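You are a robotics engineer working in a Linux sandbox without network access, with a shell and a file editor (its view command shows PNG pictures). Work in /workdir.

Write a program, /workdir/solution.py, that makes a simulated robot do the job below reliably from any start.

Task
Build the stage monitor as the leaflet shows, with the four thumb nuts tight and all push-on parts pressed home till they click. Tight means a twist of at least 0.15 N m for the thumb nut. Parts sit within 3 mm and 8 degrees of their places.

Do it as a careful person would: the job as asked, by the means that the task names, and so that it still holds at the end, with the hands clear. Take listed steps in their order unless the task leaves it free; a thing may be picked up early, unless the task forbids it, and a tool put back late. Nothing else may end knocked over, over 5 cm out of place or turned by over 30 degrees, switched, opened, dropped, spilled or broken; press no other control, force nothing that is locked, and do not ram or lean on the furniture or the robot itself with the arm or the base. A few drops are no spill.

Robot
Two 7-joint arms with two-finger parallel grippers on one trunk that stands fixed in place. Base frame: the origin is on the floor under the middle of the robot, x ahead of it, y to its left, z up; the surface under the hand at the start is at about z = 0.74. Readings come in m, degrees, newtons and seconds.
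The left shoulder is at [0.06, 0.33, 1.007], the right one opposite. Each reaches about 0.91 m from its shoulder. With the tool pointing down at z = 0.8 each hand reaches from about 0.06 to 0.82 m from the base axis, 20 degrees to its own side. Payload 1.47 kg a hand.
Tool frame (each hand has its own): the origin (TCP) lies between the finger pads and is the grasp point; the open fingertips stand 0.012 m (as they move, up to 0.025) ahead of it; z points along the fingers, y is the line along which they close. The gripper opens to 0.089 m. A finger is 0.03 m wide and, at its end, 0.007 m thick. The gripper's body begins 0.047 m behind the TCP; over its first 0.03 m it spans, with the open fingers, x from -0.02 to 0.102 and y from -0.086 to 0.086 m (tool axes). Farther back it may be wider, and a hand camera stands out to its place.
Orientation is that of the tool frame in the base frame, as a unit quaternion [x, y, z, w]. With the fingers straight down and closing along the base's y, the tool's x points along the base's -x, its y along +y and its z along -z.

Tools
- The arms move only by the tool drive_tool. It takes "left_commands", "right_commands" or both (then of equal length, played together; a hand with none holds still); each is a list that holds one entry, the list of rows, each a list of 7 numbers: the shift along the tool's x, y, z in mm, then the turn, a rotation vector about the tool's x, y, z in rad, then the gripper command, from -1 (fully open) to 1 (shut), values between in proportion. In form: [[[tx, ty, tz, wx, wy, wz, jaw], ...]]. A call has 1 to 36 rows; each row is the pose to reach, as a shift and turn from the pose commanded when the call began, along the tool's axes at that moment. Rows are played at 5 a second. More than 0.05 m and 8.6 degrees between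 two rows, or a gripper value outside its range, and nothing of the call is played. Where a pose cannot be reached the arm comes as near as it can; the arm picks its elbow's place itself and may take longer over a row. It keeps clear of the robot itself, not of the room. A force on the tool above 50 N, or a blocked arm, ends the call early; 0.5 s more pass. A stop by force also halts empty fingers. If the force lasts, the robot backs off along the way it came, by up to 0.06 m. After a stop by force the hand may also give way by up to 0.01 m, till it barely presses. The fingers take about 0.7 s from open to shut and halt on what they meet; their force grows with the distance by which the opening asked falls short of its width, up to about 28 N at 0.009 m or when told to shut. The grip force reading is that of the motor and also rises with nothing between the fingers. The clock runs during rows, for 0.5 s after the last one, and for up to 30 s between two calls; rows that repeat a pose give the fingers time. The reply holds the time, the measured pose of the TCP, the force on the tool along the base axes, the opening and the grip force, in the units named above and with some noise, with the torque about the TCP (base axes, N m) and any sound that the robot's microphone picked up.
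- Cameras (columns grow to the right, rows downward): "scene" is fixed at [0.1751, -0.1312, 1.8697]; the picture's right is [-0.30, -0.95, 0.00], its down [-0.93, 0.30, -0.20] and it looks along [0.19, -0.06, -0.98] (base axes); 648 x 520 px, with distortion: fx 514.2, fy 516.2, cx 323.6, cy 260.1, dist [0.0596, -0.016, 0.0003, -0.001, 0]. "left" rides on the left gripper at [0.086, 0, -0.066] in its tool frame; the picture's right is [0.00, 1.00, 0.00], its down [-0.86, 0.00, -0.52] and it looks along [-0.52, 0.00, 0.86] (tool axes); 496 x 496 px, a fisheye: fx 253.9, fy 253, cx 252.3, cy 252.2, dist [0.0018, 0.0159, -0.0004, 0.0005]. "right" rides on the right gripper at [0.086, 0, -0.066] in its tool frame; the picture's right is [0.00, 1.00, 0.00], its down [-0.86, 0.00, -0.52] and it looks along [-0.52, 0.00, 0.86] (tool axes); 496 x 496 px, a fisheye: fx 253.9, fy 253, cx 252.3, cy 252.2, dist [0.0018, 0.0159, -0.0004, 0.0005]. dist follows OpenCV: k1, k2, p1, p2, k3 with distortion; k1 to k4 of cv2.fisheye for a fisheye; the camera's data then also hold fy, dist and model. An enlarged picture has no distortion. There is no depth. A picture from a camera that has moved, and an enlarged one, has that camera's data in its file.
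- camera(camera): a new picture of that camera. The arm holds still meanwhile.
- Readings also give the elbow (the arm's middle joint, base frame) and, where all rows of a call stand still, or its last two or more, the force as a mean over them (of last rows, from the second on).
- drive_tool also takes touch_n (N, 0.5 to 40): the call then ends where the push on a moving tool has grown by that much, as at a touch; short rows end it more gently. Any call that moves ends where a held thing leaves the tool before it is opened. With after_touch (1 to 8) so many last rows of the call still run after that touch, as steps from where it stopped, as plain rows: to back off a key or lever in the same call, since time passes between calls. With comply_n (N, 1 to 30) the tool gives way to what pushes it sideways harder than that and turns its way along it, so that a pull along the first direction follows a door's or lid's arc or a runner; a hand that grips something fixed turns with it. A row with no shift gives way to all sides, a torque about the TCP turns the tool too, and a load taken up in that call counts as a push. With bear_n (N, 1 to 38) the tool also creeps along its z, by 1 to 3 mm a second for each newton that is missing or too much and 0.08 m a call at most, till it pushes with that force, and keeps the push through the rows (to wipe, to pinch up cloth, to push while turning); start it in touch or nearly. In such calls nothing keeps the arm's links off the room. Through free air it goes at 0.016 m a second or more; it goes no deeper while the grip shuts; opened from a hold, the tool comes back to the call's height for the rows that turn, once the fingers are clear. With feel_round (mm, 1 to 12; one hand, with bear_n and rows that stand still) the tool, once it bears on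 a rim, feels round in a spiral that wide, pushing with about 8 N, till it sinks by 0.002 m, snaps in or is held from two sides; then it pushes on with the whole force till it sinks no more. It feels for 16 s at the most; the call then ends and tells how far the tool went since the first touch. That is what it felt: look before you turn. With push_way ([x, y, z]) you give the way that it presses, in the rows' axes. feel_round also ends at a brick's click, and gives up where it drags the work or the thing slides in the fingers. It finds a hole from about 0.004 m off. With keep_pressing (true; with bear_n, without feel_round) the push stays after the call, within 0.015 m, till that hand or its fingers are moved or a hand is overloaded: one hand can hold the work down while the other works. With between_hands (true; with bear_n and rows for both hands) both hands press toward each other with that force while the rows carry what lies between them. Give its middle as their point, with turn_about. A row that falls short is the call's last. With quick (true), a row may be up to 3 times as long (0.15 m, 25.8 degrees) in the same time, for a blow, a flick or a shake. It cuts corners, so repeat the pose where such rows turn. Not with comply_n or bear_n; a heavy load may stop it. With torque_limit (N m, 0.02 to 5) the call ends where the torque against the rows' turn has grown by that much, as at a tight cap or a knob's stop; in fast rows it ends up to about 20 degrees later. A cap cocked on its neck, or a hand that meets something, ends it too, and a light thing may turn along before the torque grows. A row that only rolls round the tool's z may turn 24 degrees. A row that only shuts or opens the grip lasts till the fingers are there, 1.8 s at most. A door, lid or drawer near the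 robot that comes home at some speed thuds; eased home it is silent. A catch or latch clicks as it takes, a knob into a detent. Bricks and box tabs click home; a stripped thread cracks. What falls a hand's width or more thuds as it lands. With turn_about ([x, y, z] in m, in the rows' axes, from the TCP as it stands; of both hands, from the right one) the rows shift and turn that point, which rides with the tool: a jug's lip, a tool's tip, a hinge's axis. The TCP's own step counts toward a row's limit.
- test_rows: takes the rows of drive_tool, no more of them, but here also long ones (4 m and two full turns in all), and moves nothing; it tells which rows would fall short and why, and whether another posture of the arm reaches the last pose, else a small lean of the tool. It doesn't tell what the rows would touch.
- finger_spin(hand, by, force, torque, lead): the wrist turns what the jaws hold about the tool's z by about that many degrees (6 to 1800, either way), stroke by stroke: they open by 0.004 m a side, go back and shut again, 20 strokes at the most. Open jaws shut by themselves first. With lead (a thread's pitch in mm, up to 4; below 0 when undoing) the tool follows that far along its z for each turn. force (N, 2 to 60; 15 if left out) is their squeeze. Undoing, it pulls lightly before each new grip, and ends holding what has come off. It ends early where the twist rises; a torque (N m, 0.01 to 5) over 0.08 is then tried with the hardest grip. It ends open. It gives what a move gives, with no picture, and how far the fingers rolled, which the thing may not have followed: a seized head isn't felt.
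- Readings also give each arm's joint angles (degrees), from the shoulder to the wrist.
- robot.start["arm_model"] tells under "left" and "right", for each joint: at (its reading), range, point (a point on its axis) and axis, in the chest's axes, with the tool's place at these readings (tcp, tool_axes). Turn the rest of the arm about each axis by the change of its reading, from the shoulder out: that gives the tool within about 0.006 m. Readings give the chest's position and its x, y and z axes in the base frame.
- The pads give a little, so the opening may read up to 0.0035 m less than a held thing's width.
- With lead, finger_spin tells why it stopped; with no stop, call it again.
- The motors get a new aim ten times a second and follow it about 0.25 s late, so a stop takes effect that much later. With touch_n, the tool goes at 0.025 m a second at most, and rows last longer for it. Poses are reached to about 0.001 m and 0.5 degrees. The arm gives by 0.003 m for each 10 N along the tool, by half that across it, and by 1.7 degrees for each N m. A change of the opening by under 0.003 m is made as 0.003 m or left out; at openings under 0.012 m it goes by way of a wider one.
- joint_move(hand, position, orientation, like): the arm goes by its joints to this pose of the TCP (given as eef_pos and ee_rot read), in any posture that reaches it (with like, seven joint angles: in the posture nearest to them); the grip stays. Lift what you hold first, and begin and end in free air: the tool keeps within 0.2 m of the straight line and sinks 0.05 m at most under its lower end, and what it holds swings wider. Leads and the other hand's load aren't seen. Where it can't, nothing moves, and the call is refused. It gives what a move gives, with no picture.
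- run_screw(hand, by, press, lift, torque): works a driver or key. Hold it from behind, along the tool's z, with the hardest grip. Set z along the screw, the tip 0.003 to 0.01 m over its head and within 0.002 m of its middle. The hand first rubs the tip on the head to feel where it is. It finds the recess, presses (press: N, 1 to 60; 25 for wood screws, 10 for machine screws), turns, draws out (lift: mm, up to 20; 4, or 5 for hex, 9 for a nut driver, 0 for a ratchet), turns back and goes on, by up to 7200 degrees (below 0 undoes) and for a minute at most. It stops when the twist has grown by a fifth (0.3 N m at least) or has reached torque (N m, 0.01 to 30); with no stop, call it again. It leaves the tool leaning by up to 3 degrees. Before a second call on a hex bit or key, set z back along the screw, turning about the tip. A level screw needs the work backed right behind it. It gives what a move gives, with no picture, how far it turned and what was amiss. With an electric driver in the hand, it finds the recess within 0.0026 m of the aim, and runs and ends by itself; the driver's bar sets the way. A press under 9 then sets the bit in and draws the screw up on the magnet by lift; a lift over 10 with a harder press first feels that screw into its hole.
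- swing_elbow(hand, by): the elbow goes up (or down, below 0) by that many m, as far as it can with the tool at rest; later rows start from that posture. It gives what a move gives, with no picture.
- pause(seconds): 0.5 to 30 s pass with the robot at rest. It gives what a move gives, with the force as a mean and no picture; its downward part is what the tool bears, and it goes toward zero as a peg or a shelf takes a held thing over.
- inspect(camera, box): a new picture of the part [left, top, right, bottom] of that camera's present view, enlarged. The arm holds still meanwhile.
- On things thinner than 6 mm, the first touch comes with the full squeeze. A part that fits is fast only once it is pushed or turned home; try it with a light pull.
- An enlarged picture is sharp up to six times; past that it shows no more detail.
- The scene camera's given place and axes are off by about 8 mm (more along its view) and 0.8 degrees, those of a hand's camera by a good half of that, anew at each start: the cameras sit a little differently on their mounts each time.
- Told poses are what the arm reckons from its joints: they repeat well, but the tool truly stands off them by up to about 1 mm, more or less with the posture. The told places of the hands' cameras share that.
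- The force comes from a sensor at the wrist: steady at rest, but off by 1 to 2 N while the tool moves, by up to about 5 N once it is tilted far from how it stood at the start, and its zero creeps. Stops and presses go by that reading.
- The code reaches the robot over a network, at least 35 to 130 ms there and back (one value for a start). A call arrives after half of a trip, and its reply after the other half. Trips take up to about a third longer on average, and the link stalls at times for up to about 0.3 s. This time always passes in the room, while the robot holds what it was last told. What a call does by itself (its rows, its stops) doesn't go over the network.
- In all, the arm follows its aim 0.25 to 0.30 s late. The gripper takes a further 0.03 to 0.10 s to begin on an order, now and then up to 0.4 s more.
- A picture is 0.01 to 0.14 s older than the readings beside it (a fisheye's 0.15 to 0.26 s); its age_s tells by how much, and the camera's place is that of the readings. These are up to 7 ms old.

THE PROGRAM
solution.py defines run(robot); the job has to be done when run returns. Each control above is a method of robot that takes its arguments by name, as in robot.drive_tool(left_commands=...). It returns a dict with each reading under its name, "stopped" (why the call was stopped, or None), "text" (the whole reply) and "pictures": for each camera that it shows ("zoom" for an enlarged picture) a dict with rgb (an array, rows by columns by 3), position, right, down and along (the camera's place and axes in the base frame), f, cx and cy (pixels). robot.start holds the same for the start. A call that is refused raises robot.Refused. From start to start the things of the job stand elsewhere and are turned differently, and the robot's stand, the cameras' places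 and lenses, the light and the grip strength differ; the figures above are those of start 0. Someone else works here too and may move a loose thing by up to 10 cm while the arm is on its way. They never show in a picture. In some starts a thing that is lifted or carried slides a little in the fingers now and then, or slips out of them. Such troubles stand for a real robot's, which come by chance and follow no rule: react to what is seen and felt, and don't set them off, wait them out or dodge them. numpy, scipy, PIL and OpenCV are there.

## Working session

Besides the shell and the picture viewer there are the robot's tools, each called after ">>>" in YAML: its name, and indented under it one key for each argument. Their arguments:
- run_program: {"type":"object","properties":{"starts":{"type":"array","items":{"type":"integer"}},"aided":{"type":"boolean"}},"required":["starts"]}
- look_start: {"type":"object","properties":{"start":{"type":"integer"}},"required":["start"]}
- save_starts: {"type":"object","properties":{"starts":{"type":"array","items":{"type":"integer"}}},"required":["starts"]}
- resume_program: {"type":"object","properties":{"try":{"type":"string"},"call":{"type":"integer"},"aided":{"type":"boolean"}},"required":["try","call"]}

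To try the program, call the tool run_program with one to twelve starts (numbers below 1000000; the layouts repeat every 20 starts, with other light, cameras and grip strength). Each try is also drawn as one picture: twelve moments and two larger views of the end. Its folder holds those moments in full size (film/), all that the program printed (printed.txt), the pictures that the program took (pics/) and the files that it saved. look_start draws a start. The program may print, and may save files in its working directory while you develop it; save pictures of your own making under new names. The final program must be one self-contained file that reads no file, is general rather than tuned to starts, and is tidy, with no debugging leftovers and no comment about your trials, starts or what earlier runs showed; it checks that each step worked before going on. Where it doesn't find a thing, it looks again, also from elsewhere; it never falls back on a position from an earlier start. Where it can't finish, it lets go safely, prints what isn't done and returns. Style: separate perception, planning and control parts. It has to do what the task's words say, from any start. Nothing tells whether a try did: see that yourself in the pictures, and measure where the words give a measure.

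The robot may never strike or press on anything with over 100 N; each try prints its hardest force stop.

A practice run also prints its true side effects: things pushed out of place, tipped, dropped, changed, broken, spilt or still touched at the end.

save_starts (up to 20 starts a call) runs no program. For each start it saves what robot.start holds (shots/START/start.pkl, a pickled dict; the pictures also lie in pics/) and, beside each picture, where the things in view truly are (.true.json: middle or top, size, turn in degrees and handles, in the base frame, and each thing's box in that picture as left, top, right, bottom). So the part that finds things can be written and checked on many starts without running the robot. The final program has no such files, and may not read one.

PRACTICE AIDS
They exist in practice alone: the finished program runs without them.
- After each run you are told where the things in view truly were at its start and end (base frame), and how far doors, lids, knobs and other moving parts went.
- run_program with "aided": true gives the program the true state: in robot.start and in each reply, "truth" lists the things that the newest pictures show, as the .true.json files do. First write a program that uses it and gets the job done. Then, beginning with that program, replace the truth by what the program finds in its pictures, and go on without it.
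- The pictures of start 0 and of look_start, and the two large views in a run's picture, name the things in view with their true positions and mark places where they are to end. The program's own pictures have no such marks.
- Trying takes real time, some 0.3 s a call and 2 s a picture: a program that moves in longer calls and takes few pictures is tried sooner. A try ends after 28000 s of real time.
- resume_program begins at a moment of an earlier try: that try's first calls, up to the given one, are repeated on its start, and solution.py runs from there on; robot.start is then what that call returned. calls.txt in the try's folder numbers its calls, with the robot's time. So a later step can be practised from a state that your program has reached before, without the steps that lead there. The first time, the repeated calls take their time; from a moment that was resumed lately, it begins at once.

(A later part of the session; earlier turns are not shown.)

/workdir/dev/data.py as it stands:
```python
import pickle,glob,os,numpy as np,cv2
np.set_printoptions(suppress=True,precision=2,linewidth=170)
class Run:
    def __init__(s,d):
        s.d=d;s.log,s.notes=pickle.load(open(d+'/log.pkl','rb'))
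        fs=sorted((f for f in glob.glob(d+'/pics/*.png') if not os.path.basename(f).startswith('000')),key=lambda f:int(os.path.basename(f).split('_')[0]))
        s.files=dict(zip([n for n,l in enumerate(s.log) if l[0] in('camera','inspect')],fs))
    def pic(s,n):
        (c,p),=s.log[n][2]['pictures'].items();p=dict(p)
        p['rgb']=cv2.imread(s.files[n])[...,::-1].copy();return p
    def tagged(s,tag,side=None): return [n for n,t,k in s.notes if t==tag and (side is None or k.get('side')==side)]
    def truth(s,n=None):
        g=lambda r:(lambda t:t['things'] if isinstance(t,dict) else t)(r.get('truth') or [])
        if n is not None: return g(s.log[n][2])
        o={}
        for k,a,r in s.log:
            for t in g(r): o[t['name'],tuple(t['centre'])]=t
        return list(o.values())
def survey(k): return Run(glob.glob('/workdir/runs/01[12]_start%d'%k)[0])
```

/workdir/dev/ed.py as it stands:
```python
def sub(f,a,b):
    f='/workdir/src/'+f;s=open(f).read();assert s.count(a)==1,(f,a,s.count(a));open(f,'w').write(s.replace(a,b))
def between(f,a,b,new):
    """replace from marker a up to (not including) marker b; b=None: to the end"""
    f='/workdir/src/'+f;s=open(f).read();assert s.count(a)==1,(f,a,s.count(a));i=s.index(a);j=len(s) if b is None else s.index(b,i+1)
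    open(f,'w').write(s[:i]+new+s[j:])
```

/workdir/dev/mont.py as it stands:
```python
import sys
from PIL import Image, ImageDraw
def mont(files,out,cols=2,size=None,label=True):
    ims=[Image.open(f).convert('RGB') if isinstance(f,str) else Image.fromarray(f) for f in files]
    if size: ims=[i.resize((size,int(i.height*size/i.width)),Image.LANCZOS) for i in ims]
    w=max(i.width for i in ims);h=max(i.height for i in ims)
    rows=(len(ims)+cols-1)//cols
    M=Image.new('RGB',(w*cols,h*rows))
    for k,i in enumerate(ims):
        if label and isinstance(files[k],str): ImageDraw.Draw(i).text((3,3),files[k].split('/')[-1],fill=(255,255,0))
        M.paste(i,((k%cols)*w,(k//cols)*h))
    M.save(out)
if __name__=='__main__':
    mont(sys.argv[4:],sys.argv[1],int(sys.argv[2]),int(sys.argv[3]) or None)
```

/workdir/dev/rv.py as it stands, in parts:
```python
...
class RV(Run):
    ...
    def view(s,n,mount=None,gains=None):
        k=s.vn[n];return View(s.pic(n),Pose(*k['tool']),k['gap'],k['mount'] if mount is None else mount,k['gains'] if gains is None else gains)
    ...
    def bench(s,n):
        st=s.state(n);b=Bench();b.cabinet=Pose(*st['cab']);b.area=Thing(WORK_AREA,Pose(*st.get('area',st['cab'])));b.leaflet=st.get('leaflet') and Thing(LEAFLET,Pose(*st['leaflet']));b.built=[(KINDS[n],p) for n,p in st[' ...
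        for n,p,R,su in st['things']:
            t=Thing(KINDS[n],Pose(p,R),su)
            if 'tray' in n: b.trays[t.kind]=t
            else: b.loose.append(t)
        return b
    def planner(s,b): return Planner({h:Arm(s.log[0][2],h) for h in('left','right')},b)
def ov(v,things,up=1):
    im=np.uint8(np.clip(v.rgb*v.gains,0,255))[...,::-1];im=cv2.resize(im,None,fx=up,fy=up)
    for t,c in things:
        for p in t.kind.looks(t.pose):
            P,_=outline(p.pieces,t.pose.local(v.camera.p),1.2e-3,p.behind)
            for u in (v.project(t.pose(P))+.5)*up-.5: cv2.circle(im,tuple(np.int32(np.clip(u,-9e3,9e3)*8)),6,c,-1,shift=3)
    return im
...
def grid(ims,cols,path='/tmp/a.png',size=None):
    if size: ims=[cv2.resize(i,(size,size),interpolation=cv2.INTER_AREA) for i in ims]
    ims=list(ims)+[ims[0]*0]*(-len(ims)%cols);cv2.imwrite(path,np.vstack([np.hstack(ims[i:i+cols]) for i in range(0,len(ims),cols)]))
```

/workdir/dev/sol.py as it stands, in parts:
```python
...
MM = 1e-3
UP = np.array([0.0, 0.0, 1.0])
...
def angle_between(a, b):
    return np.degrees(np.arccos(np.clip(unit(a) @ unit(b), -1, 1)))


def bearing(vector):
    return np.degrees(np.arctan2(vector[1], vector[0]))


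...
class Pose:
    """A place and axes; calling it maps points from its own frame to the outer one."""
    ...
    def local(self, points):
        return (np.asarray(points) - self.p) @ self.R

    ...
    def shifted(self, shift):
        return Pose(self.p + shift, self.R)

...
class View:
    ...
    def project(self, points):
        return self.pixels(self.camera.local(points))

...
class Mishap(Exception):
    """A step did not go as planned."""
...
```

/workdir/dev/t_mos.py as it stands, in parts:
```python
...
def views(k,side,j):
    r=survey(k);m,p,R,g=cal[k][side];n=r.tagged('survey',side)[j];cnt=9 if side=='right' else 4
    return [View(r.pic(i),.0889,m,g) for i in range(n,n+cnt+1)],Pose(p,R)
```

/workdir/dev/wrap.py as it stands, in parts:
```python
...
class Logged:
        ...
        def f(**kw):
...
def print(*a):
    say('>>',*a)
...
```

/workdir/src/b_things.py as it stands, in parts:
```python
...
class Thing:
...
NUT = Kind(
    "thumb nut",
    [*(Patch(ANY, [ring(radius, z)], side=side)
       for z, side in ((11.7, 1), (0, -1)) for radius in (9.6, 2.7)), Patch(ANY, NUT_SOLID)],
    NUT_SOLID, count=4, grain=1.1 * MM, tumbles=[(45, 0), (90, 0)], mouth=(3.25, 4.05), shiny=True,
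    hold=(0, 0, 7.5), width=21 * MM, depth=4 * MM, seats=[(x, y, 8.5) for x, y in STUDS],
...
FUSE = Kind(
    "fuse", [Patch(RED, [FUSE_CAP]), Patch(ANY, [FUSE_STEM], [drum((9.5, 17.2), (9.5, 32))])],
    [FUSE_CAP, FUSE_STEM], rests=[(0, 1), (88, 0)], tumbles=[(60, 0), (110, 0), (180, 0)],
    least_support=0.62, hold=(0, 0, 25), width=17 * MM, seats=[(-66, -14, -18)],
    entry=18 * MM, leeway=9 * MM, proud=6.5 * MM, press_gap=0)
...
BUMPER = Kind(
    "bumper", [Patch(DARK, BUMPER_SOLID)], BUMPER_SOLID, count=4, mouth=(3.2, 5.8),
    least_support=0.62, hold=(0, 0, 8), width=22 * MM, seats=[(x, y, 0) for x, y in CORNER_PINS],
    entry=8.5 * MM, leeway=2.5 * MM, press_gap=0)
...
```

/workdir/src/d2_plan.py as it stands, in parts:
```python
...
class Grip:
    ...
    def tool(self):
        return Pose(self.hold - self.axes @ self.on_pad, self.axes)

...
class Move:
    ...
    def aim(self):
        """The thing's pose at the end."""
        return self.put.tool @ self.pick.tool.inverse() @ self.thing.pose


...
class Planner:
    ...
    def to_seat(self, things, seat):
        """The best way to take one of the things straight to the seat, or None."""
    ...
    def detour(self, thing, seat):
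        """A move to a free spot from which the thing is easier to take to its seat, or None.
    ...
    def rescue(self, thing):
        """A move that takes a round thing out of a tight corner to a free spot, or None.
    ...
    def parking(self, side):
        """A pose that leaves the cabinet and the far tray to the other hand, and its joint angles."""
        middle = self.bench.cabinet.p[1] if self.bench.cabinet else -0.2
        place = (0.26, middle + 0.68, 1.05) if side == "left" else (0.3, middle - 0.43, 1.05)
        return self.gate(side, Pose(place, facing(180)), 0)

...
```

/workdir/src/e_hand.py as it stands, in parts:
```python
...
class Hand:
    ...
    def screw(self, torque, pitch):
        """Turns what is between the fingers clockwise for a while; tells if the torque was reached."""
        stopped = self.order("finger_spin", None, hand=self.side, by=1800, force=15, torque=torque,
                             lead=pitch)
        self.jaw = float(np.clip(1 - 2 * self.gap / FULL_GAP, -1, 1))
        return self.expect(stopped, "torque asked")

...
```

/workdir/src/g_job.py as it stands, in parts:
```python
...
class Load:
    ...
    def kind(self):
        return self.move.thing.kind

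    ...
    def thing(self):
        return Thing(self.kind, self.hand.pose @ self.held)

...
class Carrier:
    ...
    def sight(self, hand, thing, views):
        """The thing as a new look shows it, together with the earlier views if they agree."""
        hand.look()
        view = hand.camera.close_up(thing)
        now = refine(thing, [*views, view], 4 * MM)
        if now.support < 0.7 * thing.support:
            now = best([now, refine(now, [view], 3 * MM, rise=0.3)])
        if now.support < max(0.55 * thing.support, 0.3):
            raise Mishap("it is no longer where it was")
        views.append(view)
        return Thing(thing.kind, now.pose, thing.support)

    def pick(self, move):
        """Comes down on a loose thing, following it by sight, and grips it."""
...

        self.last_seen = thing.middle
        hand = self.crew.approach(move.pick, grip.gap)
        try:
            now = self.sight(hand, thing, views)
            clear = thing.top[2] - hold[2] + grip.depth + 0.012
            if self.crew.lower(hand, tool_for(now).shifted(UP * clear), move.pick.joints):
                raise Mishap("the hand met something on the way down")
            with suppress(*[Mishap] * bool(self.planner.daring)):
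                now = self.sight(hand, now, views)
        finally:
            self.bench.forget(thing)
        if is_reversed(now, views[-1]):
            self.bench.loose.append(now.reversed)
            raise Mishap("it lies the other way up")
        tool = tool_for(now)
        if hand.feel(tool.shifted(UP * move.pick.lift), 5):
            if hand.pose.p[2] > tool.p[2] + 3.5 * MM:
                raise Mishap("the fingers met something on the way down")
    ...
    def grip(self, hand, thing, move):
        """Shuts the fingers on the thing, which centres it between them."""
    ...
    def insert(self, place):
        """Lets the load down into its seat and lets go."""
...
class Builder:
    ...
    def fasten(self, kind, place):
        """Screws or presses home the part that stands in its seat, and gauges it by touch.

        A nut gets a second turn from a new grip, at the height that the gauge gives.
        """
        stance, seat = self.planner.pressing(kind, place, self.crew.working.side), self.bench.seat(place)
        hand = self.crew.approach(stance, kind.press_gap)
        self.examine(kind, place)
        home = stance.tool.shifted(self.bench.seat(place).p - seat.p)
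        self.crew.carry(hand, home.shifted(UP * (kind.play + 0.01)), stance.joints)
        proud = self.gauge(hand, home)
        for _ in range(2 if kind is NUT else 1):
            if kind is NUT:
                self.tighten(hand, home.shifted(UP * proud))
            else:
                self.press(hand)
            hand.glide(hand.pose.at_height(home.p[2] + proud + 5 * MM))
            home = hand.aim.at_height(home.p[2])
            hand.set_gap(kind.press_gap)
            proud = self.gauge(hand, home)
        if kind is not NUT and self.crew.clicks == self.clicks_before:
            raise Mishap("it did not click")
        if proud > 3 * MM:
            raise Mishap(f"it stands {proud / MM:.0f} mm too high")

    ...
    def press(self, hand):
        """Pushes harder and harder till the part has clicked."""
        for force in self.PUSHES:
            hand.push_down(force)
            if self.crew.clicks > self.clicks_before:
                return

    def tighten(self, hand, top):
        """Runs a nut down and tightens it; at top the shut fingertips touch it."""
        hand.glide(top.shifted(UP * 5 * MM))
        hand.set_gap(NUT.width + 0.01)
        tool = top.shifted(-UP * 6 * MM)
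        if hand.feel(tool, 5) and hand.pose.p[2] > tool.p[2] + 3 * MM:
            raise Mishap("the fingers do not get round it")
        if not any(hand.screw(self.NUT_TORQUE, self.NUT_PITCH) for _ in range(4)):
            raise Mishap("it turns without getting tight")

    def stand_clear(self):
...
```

```bash
cd /workdir; cat > /tmp/e.py <<'E'
from ed import *
sub('g_job.py','''            with suppress(*[Mishap] * bool(self.planner.daring)):
                now = self.sight(hand, now, views)
''','''            now = self.sight(hand, now, views)
''')
sub('g_job.py','''        if now.support < max(0.55 * thing.support, 0.3):
            raise Mishap("it is no longer where it was")
        views.append(view)
        return Thing(thing.kind, now.pose, thing.support)
''','''        if now.support > max(0.55 * thing.support, 0.3):
            views.append(view)
            return Thing(thing.kind, now.pose, thing.support)
        if views and self.planner.daring:  # it was seen a moment ago; a wall or a rim may now hide it
            return thing
        raise Mishap("it is no longer where it was")
''')
sub('g_job.py','''            if kind is NUT:
                self.tighten(hand, home.shifted(UP * proud))
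            else:
                self.press(hand)
''','''            if kind is not NUT:
                self.press(hand)
            elif not self.tighten(hand, home.shifted(UP * proud)):
                if proud < 3 * MM:  # upside down, a nut slides down its stud and never bites
                    self.bench.built.remove((kind, place))
                    self.bench.loose.append(Thing(kind, self.bench.seat(place)).reversed)
                raise Mishap("it turns without getting tight")
''')
sub('g_job.py','''        """Runs a nut down and tightens it; at top the shut fingertips touch it."""
''','''        """Runs a nut down and tells whether it got tight; at top the shut fingertips touch it."""
''')
sub('g_job.py','''        if not any(hand.screw(self.NUT_TORQUE, self.NUT_PITCH) for _ in range(4)):
            raise Mishap("it turns without getting tight")
''','''        return any(hand.screw(self.NUT_TORQUE, self.NUT_PITCH) for _ in range(4))
''')
E
dev/py /tmp/e.py; dev/build.sh dev/probe.py; cat > /tmp/t4.py <<'E'
from rv import *
import time
def desc(m): return m and '%s h%.0f t%.0f c%.1f gap%.0f off%.0f depth%.1f lift%.1f -> %s t%.0f lift %.1f'%(m.pick.side,m.pick.tool.heading,angle_between(m.pick.tool.axis,-UP),m.cost,m.grip.gap*1e3,m.grip.offset*1e3,m.grip.depth*1e3,m.pick.lift*1e3,np.int32(m.aim.p*1e3),Thing(m.thing.kind,m.aim).tilt,m.put.lift*1e3)
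for run,kind,after in(('022_start112',BUMPER,600),('022_start116',BUMPER,600),('022_start112',FUSE,1070),('022_start121',FUSE,800),('022_start120',BUMPER,700)):
    r=RV(run);S=[(n,k) for n,t,k in r.notes if t=='study' and k['kind']==kind.name and k['support']>.62 and n>after]
    n,k=S[0];b=r.bench(n);t=Thing(kind,Pose(*k['b']),k['support']);b.loose=[x for x in b.loose if x.kind is not kind]+[t];p=r.planner(b)
    seat=b.seat(kind.seats[-1]);print(run,n,kind.name,np.int32(b.cabinet.local(t.middle)*1e3),'t%.0f'%t.tilt,round(bearing(t.pose.axis)))
    for name,f in(('seat',lambda:p.to_seat([t],seat)),('detour',lambda:p.detour(t,seat)),('rescue',lambda:p.rescue(t))):
        t0=time.time();m=f();print('   ',name,desc(m),'%.0fs'%(time.time()-t0))
r=RV('022_start118');b=r.bench(1195);p=r.planner(b);pl=NUT.seats[-1];b.built=[x for x in b.built if x!=(NUT,pl)]
for pl in NUT.seats:
    b2=r.bench(1195);b2.built=[x for x in b2.built if x!=(NUT,pl)];t=Thing(NUT,b2.seat(pl)).reversed;b2.loose.append(t);p=r.planner(b2);print(pl,desc(p.detour(t,b2.seat(pl))))
for side in('left','right'):
  for y in(-.155,-.305):
    b.cabinet.p[1]=y;P,q=r.planner(b).parking(side);print(side,P.p,q)
E
dev/py /tmp/t4.py
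```

```text
022_start112 670 bumper [ -63 -160  -89] t94 50
    seat None 0s
    detour None 1s
    rescue None 5s
022_start116 607 bumper [  12 -169  -88] t84 -102
    seat None 0s
    detour None 1s
    rescue right h-90 t25 c7.5 gap37 off4 depth-0.2 lift0.0 -> [ 339 -458  756] t84 lift 0.0 2s
022_start112 1084 fuse [ -69 -300  -78] t180 -178
    seat None 4s
    detour right h45 t40 c8.6 gap27 off-4 depth-0.2 lift0.3 -> [ 340 -473  752] t88 lift 10.6 15s
    rescue right h-45 t0 c0.3 gap46 off0 depth4.5 lift0.0 -> [ 354 -466  777] t180 lift 0.0 0s
022_start121 818 fuse [ -40 -328  -79] t179 89
    seat None 3s
    detour right h90 t24 c5.7 gap27 off0 depth-0.2 lift0.3 -> [ 483 -530  752] t88 lift 7.5 13s
    rescue right h-105 t0 c0.0 gap46 off0 depth4.5 lift0.0 -> [ 489 -515  777] t179 lift 0.0 0s
022_start120 710 bumper [  -5 -173  -91] t2 -76
    seat right h90 t27 c6.9 gap32 off-8 depth2.0 lift0.0 -> [360 -71 839] t0 lift 0.0 2s
    detour right h-90 t27 c6.5 gap32 off8 depth2.0 lift0.0 -> [ 339 -486  745] t0 lift 0.0 3s
    rescue right h-90 t25 c6.6 gap37 off8 depth2.0 lift0.0 -> [ 339 -486  745] t2 lift 0.0 3s
(-45, 17, 8.5) right h-135 t25 c7.9 gap31 off0 depth1.5 lift0.0 -> [ 413 -585  755] t90 lift 9.8
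(45, 107, 8.5) right h45 t25 c7.4 gap31 off0 depth1.5 lift0.0 -> [ 413 -585  755] t90 lift 9.8
(-45, 107, 8.5) right h135 t25 c7.3 gap31 off0 depth1.5 lift0.0 -> [ 413 -585  755] t90 lift 9.8
(45, 17, 8.5) right h-45 t25 c7.5 gap31 off0 depth1.5 lift0.0 -> [ 413 -585  755] t90 lift 9.8
left [0.26 0.53 1.05] [-44.27 -39.66   0.   137.42  -0.    82.24 135.71]
left [0.26 0.38 1.05] [-61.47 -65.49  25.   143.41  22.92  99.12 133.29]
right [ 0.3  -0.58  1.05] [-46.8  -25.2    0.   127.58  -0.    77.62 133.22]
right [ 0.3  -0.73  1.05] [-59.41  -1.77   0.   105.29  -0.    76.47 120.61]
```

```bash
cd /workdir; cat > /tmp/t5.py <<'E'
from rv import *
ims=[]
for run in('022_start113','022_start115'):
    r=RV(run)
    c=[(n,k) for n,k in r.vn.items() if r.log[n][0]=='camera' and r.log[n][1]['camera']=='left']
    def sc(nk):
        v=r.view(nk[0]);return -angle_between(v.camera.axis,np.array([.35,.5,.9])-v.camera.p)
    c=sorted(c[:40],key=lambda nk:-sc(nk))[:2]
    for n,k in c:
        v=r.view(n);im=ov(v,[]).copy();im=np.uint8(255*(im/255)**.6)
        for P,col in(((.28,.5,1.0),(0,0,255)),((.28,.5,.74),(0,255,0)),((.58,.15,.74),(255,0,0)),((.58,.3,.74),(255,255,0))):
            cv2.circle(im,tuple(np.int32(np.clip(v.project(np.array(P)),-999,999))),5,col,2)
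        print(run,n,v.camera.p,v.camera.axis);ims.append(im)
grid(ims,2)
E
dev/py /tmp/t5.py; ls runs/022_start113/; python3 -c "
import cv2,glob,numpy as np
a=[cv2.imread(f) for f in [sorted(glob.glob('runs/022_start%d/film/*'%s))[1] for s in(111,112,114,115,116,118,119,120,121)]]
a=[cv2.resize(x,(430,320)) for x in a]
cv2.imwrite('/tmp/b.png',np.vstack([np.hstack(a[i:i+3]) for i in(0,3,6)]))"
```

```text
022_start113 172 [ 0.52 -0.16  1.04] [-0.26  0.45 -0.86]
022_start113 824 [ 0.41 -0.3   1.07] [-0.26  0.45 -0.85]
022_start115 190 [ 0.51 -0.15  1.04] [-0.26  0.45 -0.85]
022_start115 120 [ 0.39 -0.05  1.02] [-0.26  0.45 -0.85]
calls.txt
film
film.png
log.pkl
log.txt
pics
printed.txt
solution.py
```

View /tmp/a.png

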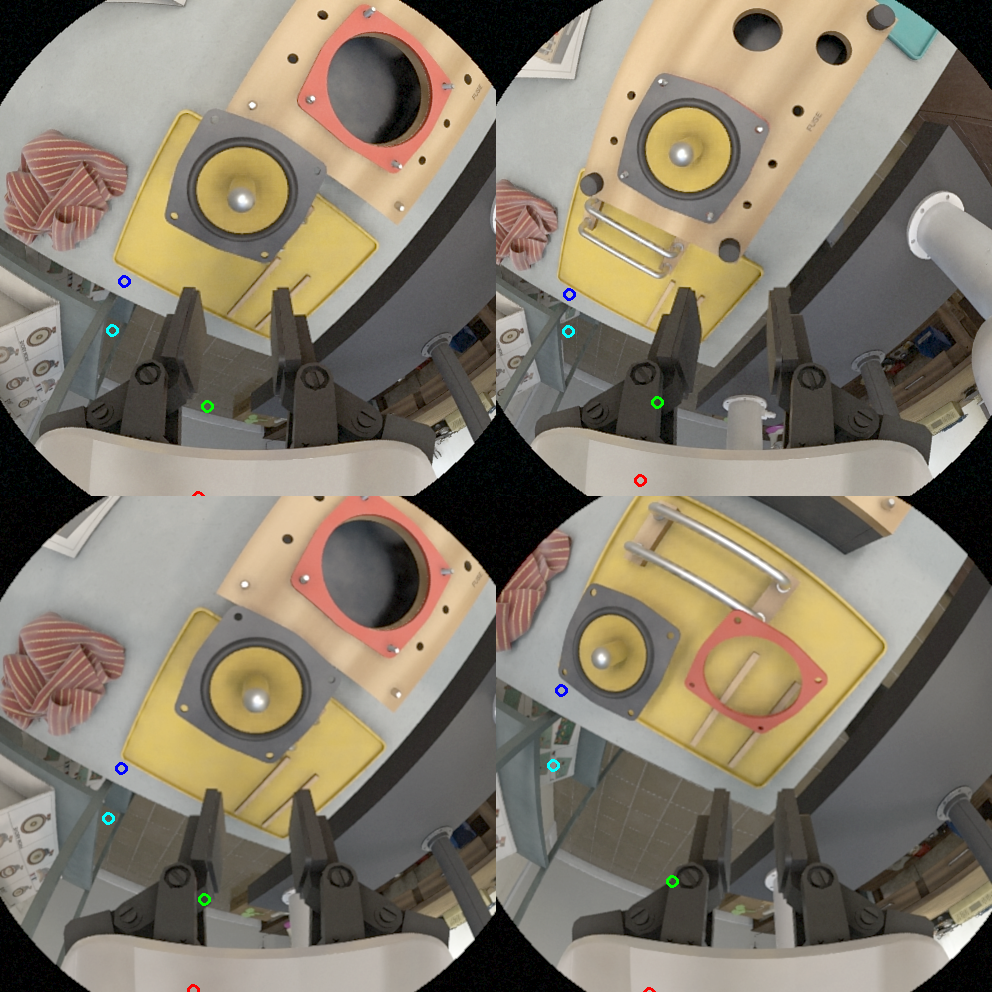

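```bash
cd /workdir; cat > /tmp/e.py <<'E'
from ed import *
sub('d2_plan.py','''(0.26, middle + 0.68, 1.05) if side''','''(0.3, 0.52, 1.05) if side''')
E
dev/py /tmp/e.py; dev/build.sh dev/probe.py; python3 -c "import sys;sys.path.insert(0,'.');import solution"; cat > /tmp/t6.py <<'E'
from rv import *
r=RV('022_start118');b=r.bench(1195)
for side in('left','right'):
    P,q=r.planner(b).parking(side);print(side,P.p,q)
E
dev/py /tmp/t6.py
```

```text
left [0.3  0.52 1.05] [-38.36 -34.08   0.   133.97  -0.    80.11 141.62]
right [ 0.3  -0.68  1.05] [-55.88 -10.17   0.   114.22  -0.    75.95 124.14]
```

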